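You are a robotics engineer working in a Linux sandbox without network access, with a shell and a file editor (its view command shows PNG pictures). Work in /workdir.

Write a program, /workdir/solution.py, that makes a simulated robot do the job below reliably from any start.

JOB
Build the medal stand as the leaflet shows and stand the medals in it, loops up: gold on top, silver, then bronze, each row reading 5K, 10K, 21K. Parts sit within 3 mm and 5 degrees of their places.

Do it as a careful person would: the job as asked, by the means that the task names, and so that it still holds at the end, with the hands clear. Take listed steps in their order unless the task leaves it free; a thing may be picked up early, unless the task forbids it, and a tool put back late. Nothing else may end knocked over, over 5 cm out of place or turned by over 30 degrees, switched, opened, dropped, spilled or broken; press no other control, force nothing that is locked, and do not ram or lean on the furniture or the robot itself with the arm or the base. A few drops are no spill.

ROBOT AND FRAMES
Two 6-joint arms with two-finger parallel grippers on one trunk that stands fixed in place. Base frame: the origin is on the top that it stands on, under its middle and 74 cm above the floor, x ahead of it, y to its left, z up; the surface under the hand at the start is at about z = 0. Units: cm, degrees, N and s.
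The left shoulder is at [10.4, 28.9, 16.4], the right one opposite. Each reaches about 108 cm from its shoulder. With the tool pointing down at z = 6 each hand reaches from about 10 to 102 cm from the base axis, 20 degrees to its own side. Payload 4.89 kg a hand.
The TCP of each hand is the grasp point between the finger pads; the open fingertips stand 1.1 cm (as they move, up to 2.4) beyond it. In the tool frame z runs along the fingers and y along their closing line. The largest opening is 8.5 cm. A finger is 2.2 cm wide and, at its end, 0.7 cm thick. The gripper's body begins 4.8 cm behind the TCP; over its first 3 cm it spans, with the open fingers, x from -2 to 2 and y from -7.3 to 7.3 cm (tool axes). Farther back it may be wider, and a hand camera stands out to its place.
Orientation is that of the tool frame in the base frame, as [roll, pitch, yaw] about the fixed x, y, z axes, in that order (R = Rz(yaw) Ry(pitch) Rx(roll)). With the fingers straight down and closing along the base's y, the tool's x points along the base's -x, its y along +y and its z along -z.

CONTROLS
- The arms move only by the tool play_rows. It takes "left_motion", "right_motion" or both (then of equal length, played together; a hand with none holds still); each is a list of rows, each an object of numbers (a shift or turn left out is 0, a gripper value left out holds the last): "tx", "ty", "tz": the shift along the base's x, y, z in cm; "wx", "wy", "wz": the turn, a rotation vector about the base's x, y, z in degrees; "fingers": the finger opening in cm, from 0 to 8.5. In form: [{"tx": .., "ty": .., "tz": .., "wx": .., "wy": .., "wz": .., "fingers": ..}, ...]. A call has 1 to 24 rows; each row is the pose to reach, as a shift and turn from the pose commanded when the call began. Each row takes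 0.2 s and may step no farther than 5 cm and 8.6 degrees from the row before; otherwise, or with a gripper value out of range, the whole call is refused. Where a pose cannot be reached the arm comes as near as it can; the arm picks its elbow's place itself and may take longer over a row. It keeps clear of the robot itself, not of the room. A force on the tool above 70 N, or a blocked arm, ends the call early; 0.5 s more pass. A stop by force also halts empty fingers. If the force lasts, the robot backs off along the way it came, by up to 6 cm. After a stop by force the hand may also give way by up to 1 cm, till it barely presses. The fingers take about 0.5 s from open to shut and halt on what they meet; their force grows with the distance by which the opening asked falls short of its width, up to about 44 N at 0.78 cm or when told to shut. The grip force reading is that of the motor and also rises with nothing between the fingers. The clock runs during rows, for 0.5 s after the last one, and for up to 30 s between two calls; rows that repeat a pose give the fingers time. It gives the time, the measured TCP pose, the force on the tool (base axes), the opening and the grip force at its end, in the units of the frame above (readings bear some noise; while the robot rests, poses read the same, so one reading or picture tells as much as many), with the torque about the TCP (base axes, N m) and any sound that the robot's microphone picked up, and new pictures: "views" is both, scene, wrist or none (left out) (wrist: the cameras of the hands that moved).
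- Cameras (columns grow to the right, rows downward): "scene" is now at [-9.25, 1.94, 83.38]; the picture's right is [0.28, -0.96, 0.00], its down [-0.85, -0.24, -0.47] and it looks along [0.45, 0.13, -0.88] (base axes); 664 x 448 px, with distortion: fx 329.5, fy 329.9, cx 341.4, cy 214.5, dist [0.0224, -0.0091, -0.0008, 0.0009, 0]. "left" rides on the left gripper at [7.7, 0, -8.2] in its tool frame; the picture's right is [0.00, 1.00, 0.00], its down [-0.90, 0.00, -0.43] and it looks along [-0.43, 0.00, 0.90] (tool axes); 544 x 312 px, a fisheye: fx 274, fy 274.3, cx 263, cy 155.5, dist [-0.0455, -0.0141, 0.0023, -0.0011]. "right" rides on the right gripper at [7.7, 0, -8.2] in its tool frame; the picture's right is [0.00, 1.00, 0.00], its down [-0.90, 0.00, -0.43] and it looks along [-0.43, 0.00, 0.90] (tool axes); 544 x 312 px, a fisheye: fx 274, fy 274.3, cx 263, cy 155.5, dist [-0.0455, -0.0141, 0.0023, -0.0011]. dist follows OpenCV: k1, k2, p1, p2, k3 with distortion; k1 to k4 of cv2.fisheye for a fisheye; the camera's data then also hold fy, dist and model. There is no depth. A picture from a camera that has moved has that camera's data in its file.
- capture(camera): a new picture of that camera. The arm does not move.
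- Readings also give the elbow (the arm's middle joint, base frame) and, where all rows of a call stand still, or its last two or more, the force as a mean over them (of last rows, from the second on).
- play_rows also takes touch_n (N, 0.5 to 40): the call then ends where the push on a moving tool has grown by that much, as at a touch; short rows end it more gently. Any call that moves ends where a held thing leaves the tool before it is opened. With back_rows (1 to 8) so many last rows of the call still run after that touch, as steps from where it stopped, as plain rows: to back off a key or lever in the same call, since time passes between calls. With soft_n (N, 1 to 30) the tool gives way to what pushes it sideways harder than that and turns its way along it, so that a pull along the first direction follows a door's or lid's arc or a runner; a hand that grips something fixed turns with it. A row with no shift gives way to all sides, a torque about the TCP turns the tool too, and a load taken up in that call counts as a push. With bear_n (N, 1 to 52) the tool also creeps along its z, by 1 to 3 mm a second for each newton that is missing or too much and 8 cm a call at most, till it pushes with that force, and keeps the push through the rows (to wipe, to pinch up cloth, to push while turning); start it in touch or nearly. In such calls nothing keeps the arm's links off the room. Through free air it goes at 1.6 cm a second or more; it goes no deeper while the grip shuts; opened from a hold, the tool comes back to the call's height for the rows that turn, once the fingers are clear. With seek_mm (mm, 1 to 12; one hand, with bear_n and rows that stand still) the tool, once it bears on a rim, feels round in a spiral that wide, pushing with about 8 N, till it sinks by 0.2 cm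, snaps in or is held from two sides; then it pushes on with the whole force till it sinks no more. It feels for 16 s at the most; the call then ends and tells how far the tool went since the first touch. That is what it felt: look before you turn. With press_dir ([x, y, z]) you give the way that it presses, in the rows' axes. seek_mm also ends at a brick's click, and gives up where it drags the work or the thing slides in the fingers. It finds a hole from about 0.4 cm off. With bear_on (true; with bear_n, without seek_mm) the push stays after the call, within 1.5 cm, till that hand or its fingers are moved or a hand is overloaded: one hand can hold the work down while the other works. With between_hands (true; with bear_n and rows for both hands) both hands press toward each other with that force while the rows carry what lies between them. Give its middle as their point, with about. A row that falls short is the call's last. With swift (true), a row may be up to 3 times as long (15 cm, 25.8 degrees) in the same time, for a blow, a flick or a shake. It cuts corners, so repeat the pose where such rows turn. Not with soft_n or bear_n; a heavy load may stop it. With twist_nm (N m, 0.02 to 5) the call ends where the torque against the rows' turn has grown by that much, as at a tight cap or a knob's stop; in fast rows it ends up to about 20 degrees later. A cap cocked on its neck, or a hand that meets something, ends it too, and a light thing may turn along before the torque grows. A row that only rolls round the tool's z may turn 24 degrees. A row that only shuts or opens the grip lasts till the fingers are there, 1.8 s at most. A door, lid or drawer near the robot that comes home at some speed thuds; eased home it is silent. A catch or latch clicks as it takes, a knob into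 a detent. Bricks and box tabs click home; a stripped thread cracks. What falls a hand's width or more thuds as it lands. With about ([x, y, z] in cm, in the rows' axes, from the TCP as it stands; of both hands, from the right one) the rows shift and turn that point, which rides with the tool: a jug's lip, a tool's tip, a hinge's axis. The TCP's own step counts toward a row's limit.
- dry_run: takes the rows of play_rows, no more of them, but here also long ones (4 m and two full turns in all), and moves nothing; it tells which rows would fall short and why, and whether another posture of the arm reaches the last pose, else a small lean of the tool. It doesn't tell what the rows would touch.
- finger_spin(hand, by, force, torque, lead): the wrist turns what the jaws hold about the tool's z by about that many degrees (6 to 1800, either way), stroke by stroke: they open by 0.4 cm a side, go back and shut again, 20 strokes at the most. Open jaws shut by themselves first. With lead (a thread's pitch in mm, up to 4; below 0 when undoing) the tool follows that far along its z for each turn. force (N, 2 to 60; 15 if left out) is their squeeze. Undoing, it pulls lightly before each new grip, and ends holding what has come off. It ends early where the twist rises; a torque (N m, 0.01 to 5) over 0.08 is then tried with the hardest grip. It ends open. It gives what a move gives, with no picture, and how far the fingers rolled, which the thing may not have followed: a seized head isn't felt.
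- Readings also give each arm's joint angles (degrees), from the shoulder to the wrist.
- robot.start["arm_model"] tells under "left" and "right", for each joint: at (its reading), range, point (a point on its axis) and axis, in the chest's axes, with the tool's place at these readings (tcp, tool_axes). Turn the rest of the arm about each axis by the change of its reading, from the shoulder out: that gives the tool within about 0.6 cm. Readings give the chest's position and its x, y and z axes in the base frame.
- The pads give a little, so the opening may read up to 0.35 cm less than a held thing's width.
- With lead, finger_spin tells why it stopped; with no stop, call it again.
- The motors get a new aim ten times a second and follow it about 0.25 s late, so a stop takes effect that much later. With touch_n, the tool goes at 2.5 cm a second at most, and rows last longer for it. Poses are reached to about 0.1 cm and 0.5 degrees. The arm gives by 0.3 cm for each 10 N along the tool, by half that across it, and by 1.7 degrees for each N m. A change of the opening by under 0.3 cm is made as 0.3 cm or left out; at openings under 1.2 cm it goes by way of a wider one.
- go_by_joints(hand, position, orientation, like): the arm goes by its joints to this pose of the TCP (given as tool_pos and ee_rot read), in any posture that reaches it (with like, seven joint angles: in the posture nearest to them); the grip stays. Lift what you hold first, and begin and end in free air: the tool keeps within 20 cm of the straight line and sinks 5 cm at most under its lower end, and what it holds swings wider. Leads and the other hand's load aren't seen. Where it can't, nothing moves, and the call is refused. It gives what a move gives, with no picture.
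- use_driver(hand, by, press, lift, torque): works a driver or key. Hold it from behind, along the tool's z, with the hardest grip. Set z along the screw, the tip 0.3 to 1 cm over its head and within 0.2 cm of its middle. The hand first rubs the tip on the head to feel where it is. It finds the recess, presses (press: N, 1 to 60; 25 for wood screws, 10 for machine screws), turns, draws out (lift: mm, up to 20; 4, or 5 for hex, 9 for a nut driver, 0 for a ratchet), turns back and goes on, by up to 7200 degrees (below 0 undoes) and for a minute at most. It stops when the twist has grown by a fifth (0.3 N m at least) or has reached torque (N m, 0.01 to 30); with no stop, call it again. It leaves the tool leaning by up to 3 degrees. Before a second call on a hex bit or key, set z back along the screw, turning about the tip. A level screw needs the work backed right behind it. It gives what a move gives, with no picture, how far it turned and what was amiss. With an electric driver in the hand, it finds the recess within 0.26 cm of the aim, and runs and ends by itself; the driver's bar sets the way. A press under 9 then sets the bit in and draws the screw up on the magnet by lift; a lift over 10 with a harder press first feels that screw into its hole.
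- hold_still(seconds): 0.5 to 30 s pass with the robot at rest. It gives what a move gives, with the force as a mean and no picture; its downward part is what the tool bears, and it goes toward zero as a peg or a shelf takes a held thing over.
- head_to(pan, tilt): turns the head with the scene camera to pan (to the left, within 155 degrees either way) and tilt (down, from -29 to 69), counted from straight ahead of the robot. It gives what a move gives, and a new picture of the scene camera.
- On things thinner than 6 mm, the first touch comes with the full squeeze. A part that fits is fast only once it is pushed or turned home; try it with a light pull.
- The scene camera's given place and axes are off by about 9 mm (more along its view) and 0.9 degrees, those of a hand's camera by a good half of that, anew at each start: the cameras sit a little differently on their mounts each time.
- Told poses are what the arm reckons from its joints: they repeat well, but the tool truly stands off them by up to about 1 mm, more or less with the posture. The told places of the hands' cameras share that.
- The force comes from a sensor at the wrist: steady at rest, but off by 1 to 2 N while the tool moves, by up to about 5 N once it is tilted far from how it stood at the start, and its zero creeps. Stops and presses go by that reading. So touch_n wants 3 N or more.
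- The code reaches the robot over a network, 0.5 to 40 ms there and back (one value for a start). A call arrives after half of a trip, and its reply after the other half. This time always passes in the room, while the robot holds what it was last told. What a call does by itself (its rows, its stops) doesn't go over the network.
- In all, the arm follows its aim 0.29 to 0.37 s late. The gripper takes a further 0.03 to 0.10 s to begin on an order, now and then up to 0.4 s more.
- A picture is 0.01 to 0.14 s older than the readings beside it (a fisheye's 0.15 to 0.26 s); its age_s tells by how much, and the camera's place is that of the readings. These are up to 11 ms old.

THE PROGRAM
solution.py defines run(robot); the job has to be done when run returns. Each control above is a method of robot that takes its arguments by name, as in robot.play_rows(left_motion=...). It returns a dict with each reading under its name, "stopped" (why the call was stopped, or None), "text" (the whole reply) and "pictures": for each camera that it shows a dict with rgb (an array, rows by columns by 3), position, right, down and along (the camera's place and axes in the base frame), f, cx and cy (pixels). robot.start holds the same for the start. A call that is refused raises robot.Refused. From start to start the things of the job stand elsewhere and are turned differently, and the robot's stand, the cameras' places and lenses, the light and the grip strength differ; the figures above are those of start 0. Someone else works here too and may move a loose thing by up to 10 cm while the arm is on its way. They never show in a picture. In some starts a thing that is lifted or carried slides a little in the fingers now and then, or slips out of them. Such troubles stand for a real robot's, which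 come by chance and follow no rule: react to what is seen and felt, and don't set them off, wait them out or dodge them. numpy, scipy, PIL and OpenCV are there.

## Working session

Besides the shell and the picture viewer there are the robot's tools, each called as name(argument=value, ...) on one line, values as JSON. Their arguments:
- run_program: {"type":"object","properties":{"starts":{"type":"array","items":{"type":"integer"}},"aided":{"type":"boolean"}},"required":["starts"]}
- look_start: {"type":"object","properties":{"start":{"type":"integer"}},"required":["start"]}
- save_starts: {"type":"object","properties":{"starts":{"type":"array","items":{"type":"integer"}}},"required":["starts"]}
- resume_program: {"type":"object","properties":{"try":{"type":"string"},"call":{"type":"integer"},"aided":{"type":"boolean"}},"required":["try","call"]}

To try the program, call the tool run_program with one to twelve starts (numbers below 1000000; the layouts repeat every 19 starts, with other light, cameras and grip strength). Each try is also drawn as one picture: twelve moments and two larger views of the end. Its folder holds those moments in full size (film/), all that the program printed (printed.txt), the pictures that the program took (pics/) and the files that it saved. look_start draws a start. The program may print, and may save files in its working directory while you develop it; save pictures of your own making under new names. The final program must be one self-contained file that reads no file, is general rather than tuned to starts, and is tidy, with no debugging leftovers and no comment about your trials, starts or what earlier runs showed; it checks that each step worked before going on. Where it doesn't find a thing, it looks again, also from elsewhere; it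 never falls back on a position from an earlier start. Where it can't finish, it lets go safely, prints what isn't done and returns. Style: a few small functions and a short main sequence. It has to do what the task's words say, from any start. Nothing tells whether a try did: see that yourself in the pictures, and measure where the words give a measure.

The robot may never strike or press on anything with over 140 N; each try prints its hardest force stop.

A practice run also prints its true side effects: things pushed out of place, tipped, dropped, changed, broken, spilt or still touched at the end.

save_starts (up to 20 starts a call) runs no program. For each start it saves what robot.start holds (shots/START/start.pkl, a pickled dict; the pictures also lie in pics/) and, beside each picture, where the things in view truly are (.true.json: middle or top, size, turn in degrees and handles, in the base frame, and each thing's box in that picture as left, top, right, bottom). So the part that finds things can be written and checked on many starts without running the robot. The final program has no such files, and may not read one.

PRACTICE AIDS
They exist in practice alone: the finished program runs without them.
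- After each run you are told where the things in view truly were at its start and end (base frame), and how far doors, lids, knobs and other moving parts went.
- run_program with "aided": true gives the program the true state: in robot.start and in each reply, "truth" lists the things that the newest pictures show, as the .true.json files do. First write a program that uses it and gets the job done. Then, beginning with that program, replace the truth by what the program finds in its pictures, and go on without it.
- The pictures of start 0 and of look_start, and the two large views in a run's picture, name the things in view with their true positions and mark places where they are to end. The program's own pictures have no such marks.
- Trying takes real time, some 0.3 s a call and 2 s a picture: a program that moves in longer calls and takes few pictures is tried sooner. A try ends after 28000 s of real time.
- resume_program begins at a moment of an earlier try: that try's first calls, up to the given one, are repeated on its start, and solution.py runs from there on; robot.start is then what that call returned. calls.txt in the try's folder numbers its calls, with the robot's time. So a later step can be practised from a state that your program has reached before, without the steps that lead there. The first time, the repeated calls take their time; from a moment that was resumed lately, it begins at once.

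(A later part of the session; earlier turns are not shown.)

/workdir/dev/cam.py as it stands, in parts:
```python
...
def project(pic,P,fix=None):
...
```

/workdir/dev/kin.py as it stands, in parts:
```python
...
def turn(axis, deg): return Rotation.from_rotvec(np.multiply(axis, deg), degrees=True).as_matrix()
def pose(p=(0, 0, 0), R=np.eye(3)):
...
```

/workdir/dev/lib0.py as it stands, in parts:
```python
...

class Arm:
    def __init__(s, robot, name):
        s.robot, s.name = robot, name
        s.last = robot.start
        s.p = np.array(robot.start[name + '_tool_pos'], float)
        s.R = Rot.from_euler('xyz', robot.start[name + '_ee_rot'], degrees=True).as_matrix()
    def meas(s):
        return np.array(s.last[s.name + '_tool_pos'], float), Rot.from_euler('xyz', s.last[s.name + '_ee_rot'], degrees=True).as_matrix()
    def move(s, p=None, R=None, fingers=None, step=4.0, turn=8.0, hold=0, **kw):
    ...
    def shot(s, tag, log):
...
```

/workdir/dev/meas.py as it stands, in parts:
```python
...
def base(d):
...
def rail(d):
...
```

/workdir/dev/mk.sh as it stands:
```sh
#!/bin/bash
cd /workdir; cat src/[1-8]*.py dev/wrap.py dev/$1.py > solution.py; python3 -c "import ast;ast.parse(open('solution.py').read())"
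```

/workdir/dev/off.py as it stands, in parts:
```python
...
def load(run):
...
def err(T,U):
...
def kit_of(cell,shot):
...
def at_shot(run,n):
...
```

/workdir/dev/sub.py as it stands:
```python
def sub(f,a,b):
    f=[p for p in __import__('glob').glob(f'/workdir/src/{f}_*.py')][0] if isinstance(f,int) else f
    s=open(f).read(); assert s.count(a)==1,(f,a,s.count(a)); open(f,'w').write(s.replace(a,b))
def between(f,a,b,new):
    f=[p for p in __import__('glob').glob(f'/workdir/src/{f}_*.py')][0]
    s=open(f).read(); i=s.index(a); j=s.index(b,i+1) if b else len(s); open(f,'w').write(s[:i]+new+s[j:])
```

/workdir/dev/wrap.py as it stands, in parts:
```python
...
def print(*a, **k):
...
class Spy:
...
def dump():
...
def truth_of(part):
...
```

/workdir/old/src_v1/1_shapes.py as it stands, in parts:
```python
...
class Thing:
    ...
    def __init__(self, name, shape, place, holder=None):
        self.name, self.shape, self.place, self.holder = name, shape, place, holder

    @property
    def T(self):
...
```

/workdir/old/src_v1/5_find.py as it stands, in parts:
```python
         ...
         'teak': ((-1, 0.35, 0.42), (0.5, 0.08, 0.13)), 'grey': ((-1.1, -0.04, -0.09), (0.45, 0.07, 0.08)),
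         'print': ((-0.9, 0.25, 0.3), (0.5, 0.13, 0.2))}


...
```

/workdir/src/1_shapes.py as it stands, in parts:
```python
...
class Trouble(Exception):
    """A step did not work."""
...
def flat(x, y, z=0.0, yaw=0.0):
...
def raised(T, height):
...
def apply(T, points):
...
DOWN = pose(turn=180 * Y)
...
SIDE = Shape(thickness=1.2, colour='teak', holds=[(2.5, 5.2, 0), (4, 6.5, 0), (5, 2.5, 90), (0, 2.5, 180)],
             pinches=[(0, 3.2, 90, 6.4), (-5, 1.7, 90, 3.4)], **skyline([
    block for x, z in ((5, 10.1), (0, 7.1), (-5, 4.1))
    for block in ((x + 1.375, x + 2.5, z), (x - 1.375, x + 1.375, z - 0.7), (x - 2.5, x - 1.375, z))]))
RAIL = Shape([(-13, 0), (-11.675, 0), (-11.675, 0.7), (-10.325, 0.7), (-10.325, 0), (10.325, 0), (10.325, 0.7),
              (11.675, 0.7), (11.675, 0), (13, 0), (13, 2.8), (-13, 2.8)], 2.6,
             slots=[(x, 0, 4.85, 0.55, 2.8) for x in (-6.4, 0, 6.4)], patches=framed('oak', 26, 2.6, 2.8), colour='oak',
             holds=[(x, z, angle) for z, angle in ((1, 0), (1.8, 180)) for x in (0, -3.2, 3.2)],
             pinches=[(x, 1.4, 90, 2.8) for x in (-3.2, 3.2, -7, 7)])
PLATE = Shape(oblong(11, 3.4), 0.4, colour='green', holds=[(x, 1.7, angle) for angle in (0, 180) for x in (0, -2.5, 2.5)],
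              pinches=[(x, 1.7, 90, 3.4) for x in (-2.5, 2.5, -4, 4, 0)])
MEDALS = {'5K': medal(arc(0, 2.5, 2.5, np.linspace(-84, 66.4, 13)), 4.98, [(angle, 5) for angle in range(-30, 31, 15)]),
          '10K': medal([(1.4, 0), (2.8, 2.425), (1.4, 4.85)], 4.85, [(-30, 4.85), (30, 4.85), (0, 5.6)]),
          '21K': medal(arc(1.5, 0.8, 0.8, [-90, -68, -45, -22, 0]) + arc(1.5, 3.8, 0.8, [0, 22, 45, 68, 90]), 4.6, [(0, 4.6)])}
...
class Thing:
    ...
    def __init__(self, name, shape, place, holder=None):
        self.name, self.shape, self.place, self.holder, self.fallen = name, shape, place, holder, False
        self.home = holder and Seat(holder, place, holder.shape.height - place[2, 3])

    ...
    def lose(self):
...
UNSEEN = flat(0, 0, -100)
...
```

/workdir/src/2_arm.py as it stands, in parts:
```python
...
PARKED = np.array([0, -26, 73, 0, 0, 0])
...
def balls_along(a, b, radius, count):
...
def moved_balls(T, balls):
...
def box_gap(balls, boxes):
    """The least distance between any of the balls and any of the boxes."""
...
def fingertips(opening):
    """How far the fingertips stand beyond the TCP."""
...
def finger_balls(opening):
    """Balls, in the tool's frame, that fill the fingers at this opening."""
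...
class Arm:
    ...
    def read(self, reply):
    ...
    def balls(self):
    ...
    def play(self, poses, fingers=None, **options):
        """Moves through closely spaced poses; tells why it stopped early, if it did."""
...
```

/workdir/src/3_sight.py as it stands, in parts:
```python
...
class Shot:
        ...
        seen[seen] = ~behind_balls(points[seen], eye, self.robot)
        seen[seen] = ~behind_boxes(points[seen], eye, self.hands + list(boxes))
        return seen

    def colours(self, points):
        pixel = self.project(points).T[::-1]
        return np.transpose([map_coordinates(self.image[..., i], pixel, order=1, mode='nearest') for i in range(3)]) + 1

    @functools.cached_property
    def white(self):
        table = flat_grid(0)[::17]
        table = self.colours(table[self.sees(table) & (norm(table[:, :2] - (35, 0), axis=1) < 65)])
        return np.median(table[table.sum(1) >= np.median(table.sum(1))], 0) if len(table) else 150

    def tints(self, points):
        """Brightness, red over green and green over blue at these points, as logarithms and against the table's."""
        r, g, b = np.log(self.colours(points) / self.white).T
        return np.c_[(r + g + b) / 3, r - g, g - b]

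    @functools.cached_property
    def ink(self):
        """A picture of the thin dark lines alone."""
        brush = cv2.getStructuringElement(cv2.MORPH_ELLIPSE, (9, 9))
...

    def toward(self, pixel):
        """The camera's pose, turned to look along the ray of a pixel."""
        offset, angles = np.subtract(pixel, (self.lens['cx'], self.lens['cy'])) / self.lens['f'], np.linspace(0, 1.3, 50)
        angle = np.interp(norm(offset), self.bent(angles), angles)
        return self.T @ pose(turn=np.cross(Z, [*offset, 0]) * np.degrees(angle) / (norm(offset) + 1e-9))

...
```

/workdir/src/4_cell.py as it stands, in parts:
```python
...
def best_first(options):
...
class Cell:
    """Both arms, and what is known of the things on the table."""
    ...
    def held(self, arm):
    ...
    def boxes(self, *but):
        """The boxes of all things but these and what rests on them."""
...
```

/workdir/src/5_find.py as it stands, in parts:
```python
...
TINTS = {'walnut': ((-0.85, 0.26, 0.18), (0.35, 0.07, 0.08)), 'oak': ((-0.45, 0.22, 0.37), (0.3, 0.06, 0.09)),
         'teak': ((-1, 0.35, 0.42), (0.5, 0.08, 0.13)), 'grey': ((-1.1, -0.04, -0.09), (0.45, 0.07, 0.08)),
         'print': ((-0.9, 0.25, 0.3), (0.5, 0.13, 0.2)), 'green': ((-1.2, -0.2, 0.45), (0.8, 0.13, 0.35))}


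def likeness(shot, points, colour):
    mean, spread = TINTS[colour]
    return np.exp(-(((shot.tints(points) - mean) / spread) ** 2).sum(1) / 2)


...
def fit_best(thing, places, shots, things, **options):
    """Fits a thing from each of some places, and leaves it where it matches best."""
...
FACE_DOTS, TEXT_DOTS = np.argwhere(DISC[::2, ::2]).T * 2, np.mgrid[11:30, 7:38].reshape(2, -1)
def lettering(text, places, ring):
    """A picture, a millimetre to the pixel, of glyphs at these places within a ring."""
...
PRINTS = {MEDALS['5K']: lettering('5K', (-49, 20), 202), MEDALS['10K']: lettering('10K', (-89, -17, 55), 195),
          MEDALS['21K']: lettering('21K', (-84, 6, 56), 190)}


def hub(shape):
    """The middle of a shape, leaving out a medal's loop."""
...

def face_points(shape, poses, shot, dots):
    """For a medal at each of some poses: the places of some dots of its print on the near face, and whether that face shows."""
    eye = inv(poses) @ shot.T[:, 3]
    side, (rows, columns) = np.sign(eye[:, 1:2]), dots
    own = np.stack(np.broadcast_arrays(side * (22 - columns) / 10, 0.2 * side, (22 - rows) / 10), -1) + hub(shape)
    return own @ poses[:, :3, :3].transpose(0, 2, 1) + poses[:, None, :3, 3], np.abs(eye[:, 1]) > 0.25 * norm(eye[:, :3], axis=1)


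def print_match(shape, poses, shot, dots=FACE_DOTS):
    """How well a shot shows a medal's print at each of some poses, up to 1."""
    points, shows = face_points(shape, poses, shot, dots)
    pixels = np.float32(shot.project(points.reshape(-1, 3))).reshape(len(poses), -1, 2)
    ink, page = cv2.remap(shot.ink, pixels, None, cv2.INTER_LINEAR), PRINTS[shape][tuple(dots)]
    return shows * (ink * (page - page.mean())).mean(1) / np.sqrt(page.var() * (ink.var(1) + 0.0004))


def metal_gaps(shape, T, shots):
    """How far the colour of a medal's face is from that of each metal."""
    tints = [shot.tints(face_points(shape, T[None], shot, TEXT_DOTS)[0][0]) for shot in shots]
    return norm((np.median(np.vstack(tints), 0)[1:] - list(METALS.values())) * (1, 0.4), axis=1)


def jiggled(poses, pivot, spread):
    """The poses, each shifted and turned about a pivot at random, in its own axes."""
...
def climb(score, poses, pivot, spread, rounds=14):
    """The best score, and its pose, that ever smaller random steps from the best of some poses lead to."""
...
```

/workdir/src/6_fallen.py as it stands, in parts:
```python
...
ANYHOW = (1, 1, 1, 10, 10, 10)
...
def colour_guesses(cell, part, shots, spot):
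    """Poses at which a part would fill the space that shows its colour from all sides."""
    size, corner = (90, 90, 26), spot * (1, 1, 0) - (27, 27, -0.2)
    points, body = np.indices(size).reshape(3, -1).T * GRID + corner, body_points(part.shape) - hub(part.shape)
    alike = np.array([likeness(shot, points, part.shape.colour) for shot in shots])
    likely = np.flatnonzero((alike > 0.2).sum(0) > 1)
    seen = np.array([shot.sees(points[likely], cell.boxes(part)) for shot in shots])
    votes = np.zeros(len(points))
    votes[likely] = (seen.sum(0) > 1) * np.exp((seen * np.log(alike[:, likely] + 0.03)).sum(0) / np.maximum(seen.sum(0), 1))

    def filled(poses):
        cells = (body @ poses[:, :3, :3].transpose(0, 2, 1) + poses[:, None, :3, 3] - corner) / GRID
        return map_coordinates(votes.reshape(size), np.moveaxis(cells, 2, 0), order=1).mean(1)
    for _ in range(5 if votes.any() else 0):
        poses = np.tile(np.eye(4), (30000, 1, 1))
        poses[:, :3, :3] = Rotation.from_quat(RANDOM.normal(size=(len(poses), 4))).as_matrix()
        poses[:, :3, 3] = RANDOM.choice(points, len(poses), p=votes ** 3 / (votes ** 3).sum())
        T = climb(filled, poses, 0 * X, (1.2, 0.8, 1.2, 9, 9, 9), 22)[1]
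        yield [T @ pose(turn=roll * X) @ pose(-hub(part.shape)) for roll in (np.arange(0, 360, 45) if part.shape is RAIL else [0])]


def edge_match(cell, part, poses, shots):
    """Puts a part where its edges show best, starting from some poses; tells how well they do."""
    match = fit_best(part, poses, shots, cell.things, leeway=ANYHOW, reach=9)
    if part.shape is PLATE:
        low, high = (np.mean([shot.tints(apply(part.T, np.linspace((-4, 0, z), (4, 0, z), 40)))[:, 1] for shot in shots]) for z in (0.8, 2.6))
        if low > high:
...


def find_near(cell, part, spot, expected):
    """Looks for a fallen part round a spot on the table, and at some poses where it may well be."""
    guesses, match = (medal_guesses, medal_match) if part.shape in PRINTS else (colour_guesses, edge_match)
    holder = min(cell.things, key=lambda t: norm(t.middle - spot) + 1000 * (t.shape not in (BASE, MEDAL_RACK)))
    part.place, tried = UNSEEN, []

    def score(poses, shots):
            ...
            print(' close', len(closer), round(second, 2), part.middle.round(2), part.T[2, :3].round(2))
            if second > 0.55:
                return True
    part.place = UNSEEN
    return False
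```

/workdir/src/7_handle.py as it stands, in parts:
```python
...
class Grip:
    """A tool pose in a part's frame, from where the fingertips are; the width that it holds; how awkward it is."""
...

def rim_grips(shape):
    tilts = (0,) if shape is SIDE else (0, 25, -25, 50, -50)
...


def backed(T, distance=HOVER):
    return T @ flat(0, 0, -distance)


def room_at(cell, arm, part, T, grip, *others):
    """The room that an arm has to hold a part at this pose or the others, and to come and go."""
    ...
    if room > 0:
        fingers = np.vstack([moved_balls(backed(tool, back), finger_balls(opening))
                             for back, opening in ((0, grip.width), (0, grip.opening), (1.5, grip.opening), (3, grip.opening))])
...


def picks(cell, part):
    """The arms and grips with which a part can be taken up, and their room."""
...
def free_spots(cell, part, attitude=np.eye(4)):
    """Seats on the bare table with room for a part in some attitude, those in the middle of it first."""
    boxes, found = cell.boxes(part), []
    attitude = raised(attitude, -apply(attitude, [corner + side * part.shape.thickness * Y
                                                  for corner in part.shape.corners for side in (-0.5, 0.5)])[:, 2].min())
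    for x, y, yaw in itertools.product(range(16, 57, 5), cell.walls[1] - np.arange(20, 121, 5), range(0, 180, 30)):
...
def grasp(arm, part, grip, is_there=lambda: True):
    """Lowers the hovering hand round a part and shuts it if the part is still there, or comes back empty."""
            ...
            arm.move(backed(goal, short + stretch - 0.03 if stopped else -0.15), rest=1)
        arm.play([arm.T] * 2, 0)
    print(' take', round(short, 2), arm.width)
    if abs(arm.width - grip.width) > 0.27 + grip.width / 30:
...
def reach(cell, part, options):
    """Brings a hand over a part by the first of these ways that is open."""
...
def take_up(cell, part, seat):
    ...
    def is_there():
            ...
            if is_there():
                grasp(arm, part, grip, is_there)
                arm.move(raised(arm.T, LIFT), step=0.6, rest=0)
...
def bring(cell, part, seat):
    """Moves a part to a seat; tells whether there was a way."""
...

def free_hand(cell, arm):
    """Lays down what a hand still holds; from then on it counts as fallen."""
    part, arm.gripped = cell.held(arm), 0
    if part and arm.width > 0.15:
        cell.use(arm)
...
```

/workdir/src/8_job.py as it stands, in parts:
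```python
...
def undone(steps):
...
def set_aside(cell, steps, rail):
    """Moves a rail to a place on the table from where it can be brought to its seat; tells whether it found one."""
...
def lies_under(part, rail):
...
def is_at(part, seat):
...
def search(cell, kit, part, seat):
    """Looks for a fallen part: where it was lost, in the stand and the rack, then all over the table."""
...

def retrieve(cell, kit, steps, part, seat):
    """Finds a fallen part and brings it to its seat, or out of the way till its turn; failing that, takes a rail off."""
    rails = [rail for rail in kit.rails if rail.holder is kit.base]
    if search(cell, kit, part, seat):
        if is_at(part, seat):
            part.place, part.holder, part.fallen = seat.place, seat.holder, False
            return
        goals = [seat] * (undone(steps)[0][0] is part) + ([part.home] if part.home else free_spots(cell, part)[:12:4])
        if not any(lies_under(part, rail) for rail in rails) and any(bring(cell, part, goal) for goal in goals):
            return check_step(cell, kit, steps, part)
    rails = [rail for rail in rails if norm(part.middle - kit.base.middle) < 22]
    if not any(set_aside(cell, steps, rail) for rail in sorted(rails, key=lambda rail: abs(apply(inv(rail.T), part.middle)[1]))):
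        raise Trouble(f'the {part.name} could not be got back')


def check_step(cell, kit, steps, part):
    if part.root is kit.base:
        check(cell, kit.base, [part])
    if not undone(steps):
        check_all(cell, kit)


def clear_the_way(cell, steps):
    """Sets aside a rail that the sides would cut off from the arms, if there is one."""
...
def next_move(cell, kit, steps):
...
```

View /workdir/pics/m.png

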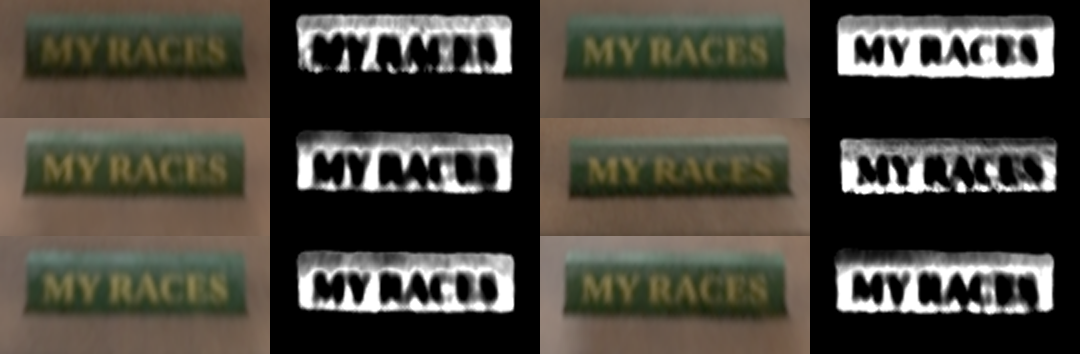

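```bash
cd /workdir && python3 - <<'E'
exec(open('/workdir/dev/sub.py').read())
# green picture
sub(3,'''    def toward(self, pixel):''','''    @functools.cached_property
    def green(self):
        """A picture of what is green alone."""
        r, g, b = np.moveaxis(np.log(self.image / self.white + 0.03), 2, 0)
        return np.float32(np.clip(np.minimum(g - r + 0.06, g - b) / 0.22, 0, 1))

    def toward(self, pixel):''')
sub(5,''',
         'print': ((-0.9, 0.25, 0.3), (0.5, 0.13, 0.2)), 'green': ((-1.2, -0.2, 0.45), (0.8, 0.13, 0.35))}''',''',
         'print': ((-0.9, 0.25, 0.3), (0.5, 0.13, 0.2))}''')
sub(5,'''    mean, spread = TINTS[colour]
''','''    if colour == 'green':
        return map_coordinates(shot.green, shot.project(points).T[::-1], order=1)
    mean, spread = TINTS[colour]
''')
sub(5,'''          MEDALS['21K']: lettering('21K', (-84, 6, 56), 190)}
''','''          MEDALS['21K']: lettering('21K', (-84, 6, 56), 190)}
TITLE = cv2.GaussianBlur(np.pad(np.pad(np.full((15, 93), 0.45), ((7, 13), (9, 9)), constant_values=1), 12), (0, 0), 1.2)
TITLE_DOTS = np.argwhere(TITLE >= 0)[::13].T
''')
between(5,'def face_points','def metal_gaps','''def face_points(shape, poses, shot, dots):
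    """For a thin part at each of some poses: the places of some dots of its print on the near face, and whether that shows."""
    eye = inv(poses) @ shot.T[:, 3]
    side, (up, left) = np.sign(eye[:, 1:2]), (np.c_[list(PRINTS.get(shape, TITLE).shape)] // 2 - dots) / 10
    own = np.stack(np.broadcast_arrays(side * left, 0.2 * side, up), -1) + hub(shape)
    return own @ poses[:, :3, :3].transpose(0, 2, 1) + poses[:, None, :3, 3], np.abs(eye[:, 1]) > 0.25 * norm(eye[:, :3], axis=1)


def print_match(shape, poses, shot, dots=FACE_DOTS):
    """How well a shot shows the print of a medal, or of the title plate, at each of some poses, up to 1."""
    points, shows = face_points(shape, poses, shot, dots)
    pixels = np.float32(shot.project(points.reshape(-1, 3))).reshape(len(poses), -1, 2)
    seen = cv2.remap(shot.green if shape is PLATE else shot.ink, pixels, None, cv2.INTER_LINEAR)
    page = PRINTS.get(shape, TITLE)[tuple(dots)]
    return shows * (seen * (page - page.mean())).mean(1) / np.sqrt(page.var() * (seen.var(1) + 0.0004))


''')
sub(6,"spot * (1, 1, 0) - (27, 27, -0.2)","spot * (1, 1, 0) - (27, 27, 0.3)")
sub(6,"(np.arange(0, 360, 45) if part.shape is RAIL else [0])]","([0] if part.shape is SIDE else range(0, 360, 45))]")
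between(6,'def edge_match','def find_near','''def plate_match(cell, plate, poses, shots):
    """Puts the title plate where its green face shows best, starting from some poses; tells how well two shots agree on that."""
    def matches(poses):
        return np.sort([print_match(PLATE, poses, shot, TITLE_DOTS) for shot in shots], 0)
    pivot, spread = hub(PLATE), np.array([0.5, 0.5, 0.5, 12, 5, 5])
    poses = np.r_[poses, jiggled(np.resize(poses, (480, 4, 4)), pivot, spread)]
    T = climb(lambda poses: (np.maximum(matches(poses), 0) ** 2).sum(0), poses, pivot, spread, 8)[1]
    plate.place, = best_first(climb(lambda poses: (np.maximum(matches(poses), 0) ** 3).sum(0), start[None], pivot, spread / 4, 6)
                              for start in (T, T @ pose(2 * pivot, 180 * Y)))[0]
    return matches(plate.T[None])[-2:].mean() * (plate.middle[2] > -0.2)


def edge_match(cell, part, poses, shots):
    """Puts a part where its edges show best, starting from some poses; tells how well they do."""
    return fit_best(part, poses, shots, cell.things, leeway=ANYHOW, reach=9) * (part.middle[2] > -0.2)


def level(part):
    """Takes a part that is seen to lie almost flat as lying quite flat."""
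    for axis, span in ((0, part.shape.length), (2, part.shape.height)):
        along, middle = part.T[:3, axis], pose(part.middle)
        if abs(part.T[2, 1]) > 0.95 and abs(along[2]) * span < 0.8:
            part.place = middle @ pose(turn=np.degrees(along[2]) * np.cross(Z, along)) @ inv(middle) @ part.T


''')
sub(6,'''    guesses, match = (medal_guesses, medal_match) if part.shape in PRINTS else (colour_guesses, edge_match)
''','''    guesses = medal_guesses if part.shape in PRINTS else colour_guesses
    match = {RAIL: edge_match, SIDE: edge_match, PLATE: plate_match}.get(part.shape, medal_match)
''')
sub(6,'''            if second > 0.55:
                return True''','''            if second > 0.55:
                level(part)
                return True''')
# grips
between(7,'def rim_grips','def backed','''def on_corner(tilt):
    """From a spot on a surface to the fingertips that stand on it with this tilt."""
    return pose(turn=tilt * Y) @ flat(1.1 * np.sign(tilt), 0)


def rim_grips(shape):
    tilts, depth = (0,) if shape is SIDE else (0, 25, -25, 50, -50), min(shape.thickness / 2, 0.8)
    for (x, z, angle, width), face, tilt, flip in itertools.product(shape.pinches, (90, -90), tilts, (90, -90)):
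        tips = pose((x, 0, z), -angle * Y) @ pose(turn=face * X) @ flat(0, 0, depth, flip) @ on_corner(tilt)
        yield Grip(tips, width, 0.5 + abs(tilt) / 25 + abs(x) / 8)


''')
sub(7,'''        fingers = np.vstack([moved_balls(backed(tool, back), finger_balls(opening))''','''        fingers = np.vstack([moved_balls(backed(tool, back), np.r_[finger_balls(opening), link_balls(opening)])''')
sub(2,'''class Arm:''','''def link_balls(opening):
    """Balls for the corners of the fingers' links, which swing out as the hand opens."""
    spots = ((0.8, opening / 2 + 2.2, 4.8), (0.5, opening / 4 + 4.3, 6.8))
    return np.array([(a * x, b * y, fingertips(opening) - back, 0.9) for x, y, back in spots for a in (-1, 1) for b in (-1, 1)])


class Arm:''')
sub(7,'''        arm.play([arm.T] * 2, 0)
    print(' take\'''','''        arm.play([arm.T] * 2, grip.width - 1 if on_rim else 0)
    print(' take\'''')
sub(7,'''                grasp(arm, part, grip, is_there)''','''                grasp(arm, part, grip, lambda: part.holder or is_there())''')
sub(7,'''    part, arm.gripped = cell.held(arm), 0
    if part and arm.width > 0.15:''','''    part, holds, arm.gripped = cell.held(arm), arm.width > arm.gripped - 0.25, 0
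    if part and holds:''')
sub(7,'''def free_hand(cell, arm):''','''def better_places(cell, part):
    """Poses that a lying part can be slid to, and at which a hand has room to take it."""
    T, body = part.T, apply(raised(part.T, 0.3), part.shape.corners)
    for distance, bearing in itertools.product((3, 6, 10), range(0, 360, 30)):
        shift = distance * flat(0, 0, 0, bearing)[:3, 0]
        if box_gap(np.vstack([balls_along(p + shift / distance, p + shift, 0, 12) for p in body]), cell.boxes(part)) > 0:
            part.place = pose(shift) @ T
            count, part.place = len(picks(cell, part)), T
            if count:
                yield min(count, 8) - distance, pose(shift) @ T


def drag(cell, part):
    """Draws a lying part into the open with the fingertips on it; tells whether there was a way."""
    if abs(part.T[2, 1]) < 0.8:
        return False
    top = part.middle + part.shape.thickness / 2 * Z
    presses = [Grip(inv(part.T) @ flat(*top, yaw) @ DOWN @ on_corner(tilt), 0, abs(tilt) / 40)
               for yaw in range(0, 360, 30) for tilt in (0, 25, -25, 45, -45)]
    for T, in best_first(itertools.islice(better_places(cell, part), 8)):
        found = [(room_at(cell, arm, part, part.T, press, T), arm, press) for arm in cell.arms for press in presses]
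        way = reach(cell, part, best_first((room - press.cost, arm, press, 0, [T @ press.T]) for room, arm, press in found if room > 0))
        if way:
            arm, press, _ = way
            if arm.move(backed(part.T @ press.T, -1), 0, step=0.4, touch_n=4):
                arm.move(pose((T - part.T)[:3, 3]) @ arm.T, step=0.55, rest=1, bear_n=5, press_dir=[0, 0, -1])
            arm.move(backed(arm.T), 1.2, step=1.5)
            part.place = T
            return True
    return False


def free_hand(cell, arm):''')
between(8,'def retrieve','def check_step','''def retrieve(cell, kit, steps, part, seat):
    """Finds a fallen part and brings it to its seat, or out of the way till its turn.

    Failing that, it draws the part into the open or takes a rail off. Tells whether it could do any of these.
    """
    rails = [rail for rail in kit.rails if rail.holder is kit.base]
    if search(cell, kit, part, seat):
        if is_at(part, seat):
            part.place, part.holder, part.fallen = seat.place, seat.holder, False
            return True
        is_due = all(earlier.shape in PRINTS and part.shape in PRINTS for earlier, _ in undone(steps[:steps.index((part, seat))]))
        goals = [seat] * is_due + ([part.home] if part.home else free_spots(cell, part)[:12:4])
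        if not any(lies_under(part, rail) for rail in rails) and any(bring(cell, part, goal) for goal in goals):
            check_step(cell, kit, steps, part)
            return True
        if drag(cell, part):
            return True
    rails = [rail for rail in rails if norm(part.middle - kit.base.middle) < 22]
    return any(set_aside(cell, steps, rail) for rail in sorted(rails, key=lambda rail: abs(apply(inv(rail.T), part.middle)[1])))


''')
E
grep -n "def next_move" -A12 src/8_job.py
```

```text
135:def next_move(cell, kit, steps):
136-    part, seat = min(undone(steps), key=lambda step: not step[0].fallen)
137-    if part.fallen:
138-        retrieve(cell, kit, steps, part, seat)
139-    elif len(undone(steps)) < len(steps) or not clear_the_way(cell, steps):
140-        if not bring(cell, part, seat):
141-            raise Trouble(f'no hand can take the {part.name} to its place')
142-        check_step(cell, kit, steps, part)
143-
144-
145-def build(cell, kit, steps):
146-    """Goes through the steps; after a mishap it frees the hands and looks the stand over first."""
147-    mishap = None
```

```bash
cd /workdir && python3 - <<'E'
exec(open('/workdir/dev/sub.py').read())
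between(8,'def next_move','def build','''def next_move(cell, kit, steps):
    """Sees to a fallen part, or else does the next step. A medal that cannot be got at waits till the others are done."""
    part, seat = min(undone(steps), key=lambda step: (step[0].waits, not step[0].fallen))
    if part.fallen:
        if not retrieve(cell, kit, steps, part, seat):
            if part.waits or part.shape not in PRINTS:
                raise Trouble(f'no hand can take the {part.name} to its place')
            part.waits = True
    elif len(undone(steps)) < len(steps) or not clear_the_way(cell, steps):
        if not bring(cell, part, seat):
            part.lose()
        check_step(cell, kit, steps, part)


''')
sub(1,'''        self.name, self.shape, self.place, self.holder, self.fallen = name, shape, place, holder, False
''','''        self.name, self.shape, self.place, self.holder = name, shape, place, holder
        self.fallen = self.waits = False
''')
sub(7,'''    T, body = part.T, apply(raised(part.T, 0.3), part.shape.corners)''','''    T, rim = part.T, moved_balls(raised(part.T, 0.4), part.shape.edges[:, :4] * (1, 1, 1, 0))''')
sub(7,'''box_gap(np.vstack([balls_along(p + shift / distance, p + shift, 0, 12) for p in body]), cell.boxes(part)) > 0:''',
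 '''all(box_gap(moved_balls(pose(shift * share), rim), cell.boxes(part)) > 0 for share in (0.25, 0.5, 0.75, 1)):''')
sub(7,"    if abs(part.T[2, 1]) < 0.8:\n","    if abs(part.T[2, 1]) < 0.8 and part.shape is not RAIL:\n")
sub(7,'''-apply(attitude, [corner + side * part.shape.thickness * Y
                                                  for corner in part.shape.corners for side in (-0.5, 0.5)])[:, 2].min())''','''-apply(attitude, part.shape.edges[:, :3])[:, 2].min())''')
E
(OMP_NUM_THREADS=1 python3 dev/plan.py "range(0,10)" > /tmp/a.txt 2>&1 &  OMP_NUM_THREADS=1 python3 dev/plan.py "range(10,19)" > /tmp/b.txt 2>&1; wait); cat /tmp/a.txt /tmp/b.txt | sed 's/h[0-9]*//g; s/0\.0//g' 
```

```text
0 r r r l0.4 l0.4 l l l l l l l l l l 10s
1 *l1.2 *l0.4 *l1.2 r r0.4 r r r r1.7 r r r r r r l l r 117s
2 r r r l l l l l l l l l l l l 9s
3 l l l0.8 l l l l0.4 r r r r0.4 r r r l 8s
4 r r l l l l0.4 l l l l l l l l l 8s
5 *l0.5 *l *l l r r r r r r r r r r r r r r 37s
6 l l0.8 l l l l l l l l l l l r r 9s
7 r r l l l l l l l l l l l l l 8s
8 l l l l l l l l0.4 l l l l l r r 9s
9 r r0.5 l l l l0.4 l l l l l l l l l 8s
10 l l l l l l l l l l l l l l l 9s
11 r r l l l l l l l l l l l l l 9s
12 l l l l l0.4 l0.8 l l l l l l l l l 9s
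13 r r r l l l l l l l l l l l l 9s
14 r r r l l l l l l l l l l l l 10s
15 l l l0.4 r r l0.4 l l0.4 l l l0.4 l l r l 8s
16 l l l l l l l l0.4 l l l l l r r 10s
17 l l l0.4 l l r r0.4 r r r r r r r l 9s
18 l l l l l l l l l l l l l r l 8s
```

```bash
cd /workdir && cat > dev/e12.py <<'E'

RNG = np.random.default_rng()
PLAN, TRIES = set(), collections.Counter()
_steps, _go, _retrieve, _search, _drag = leaflet_steps, Cell.go, retrieve, search, drag
def leaflet_steps(kit):
    steps = _steps(kit)
    parts = [p for p, _ in steps]
    PLAN.update([kit.plate] + [parts[6 + i] for i in RNG.choice(9, 4, replace=False)] + [(kit.sides + kit.rails)[RNG.integers(5)]])
    return steps
def search(cell, kit, part, seat):
    found = _search(cell, kit, part, seat)
    tr = sorted(truth_of(part), key=lambda t: norm(part.middle - t['centre']))[:1]
    print('FOUND', found, part.name, [(t['centre'], t['tilt'], (part.middle - t['centre']).round(1).tolist()) for t in tr], round(np.degrees(np.arccos(part.T[2, 2]))), 'base', apply(inv(kit.base.T), part.middle).round(), 'rack', apply(inv(kit.medal_rack.T), part.middle)[:2].round())
    return found
def drag(cell, part):
    a = part.middle; ok = _drag(cell, part); print('DRAG', ok, (part.middle - a).round(1)); return ok
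def retrieve(cell, kit, steps, part, seat):
    TRIES[part] += 1
    ok = TRIES[part] <= 4 and _retrieve(cell, kit, steps, part, seat)
    if not ok and (part is kit.plate or part.shape in PRINTS and (part.waits or TRIES[part] > 4)):
        print('ABANDON', part.name); steps.remove((part, seat)); return True
    return ok
def go(self, arm, goal, fingers=None):
    part = self.held(arm)
    if part in PLAN:
        PLAN.remove(part)
        route = self.route(arm, arm.T, goal, self.load(part, inv(part.place)))
        if route:
            poses = route[0] + route[1]
            k = RNG.integers(1, len(route[0]) + 1)
            print('DROP', part.name, k, len(poses), poses[k - 1][:3, 3].round(1))
            if k > 12: arm.play(poses[:k - 10]); poses, k = poses[k - 10:], 10
            rows = arm.rows((poses + [goal] * 3)[:k + 2])
            for r in rows[-3:]: r['fingers'] = part.shape.thickness + 2.5
            arm.read(self.robot.play_rows(**{arm.name + '_motion': rows}))
            arm.play([arm.T] * 2, 0)
    return _go(self, arm, goal, fingers)
Cell.go = go
_run = run
def run(robot):
    try:
        _run(Spy(robot))
    except Exception:
        print(traceback.format_exc())
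    finally:
        dump()
E
dev/mk.sh e12
cat > dev/t54.py <<'E'
exec(open('/workdir/dev/off.py').read())
# plate_match and drag smoke test
L,cell,shots=load('runs/015_start20')
S=[s for s in shots if s.log['by']=='view' and {n:h for n,T,h in s.log['things']}.get('title plate')=='base'][:3]
kit=kit_of(cell,S[-1]); S[0].arm.mount=S[0].log['mount']; T0=kit.plate.T; kit.plate.lose(); kit.plate.place=UNSEEN
t=time.time()
for poses in list(colour_guesses(cell,kit.plate,S,T0[:3,3]))[:3]:
    print(plate_match(cell,kit.plate,poses,S),err(kit.plate.T,T0),time.time()-t)
L,cell,kit,shot=at_shot('runs/015_start20',S[0].log['n'])
for a in cell.arms: a.width=1.6; a.T=a.body(PARKED+(a.inward*90,0,0,0,0,0))[0]; a.parked=a.balls()
kit.plate.lose(); kit.plate.place=kit.base.T@pose((0,-10.3,0.2),90*X)
print(len(picks(cell,kit.plate)))
def play(self,poses,fingers=None,**o): self.T=poses[-1]; print('play',self.T[:3,3],fingers,o); return o.get('touch_n')==4
Arm.play=play; t=time.time()
print(drag(cell,kit.plate),apply(inv(kit.base.T),kit.plate.middle),time.time()-t)
E
OMP_NUM_THREADS=1 python3 dev/t54.py
```

```text
0.6819582646404514 [  0.207   0.482   3.334 175.348   0.294  -1.366] 1.150904893875122
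0.6797498986145787 [  0.193   0.55    3.215 175.434  -0.283  -0.924] 1.8369836807250977
0.6804814283718056 [   0.252    0.449    3.427    1.863 -175.955    7.703] 2.5364203453063965
0
play [15.272  5.217 15.065] 1.2 {}
play [15.272  5.217  9.834] None {'touch_n': 8}
play [15.272  5.217  1.834] 0 {'touch_n': 4}
play [12.674  3.717  1.834] None {'bear_n': 5, 'press_dir': [0, 0, -1]}
play [12.674  3.717  8.834] 1.2 {}
True [ -2.583 -13.526   0.199] 3.259087324142456
```

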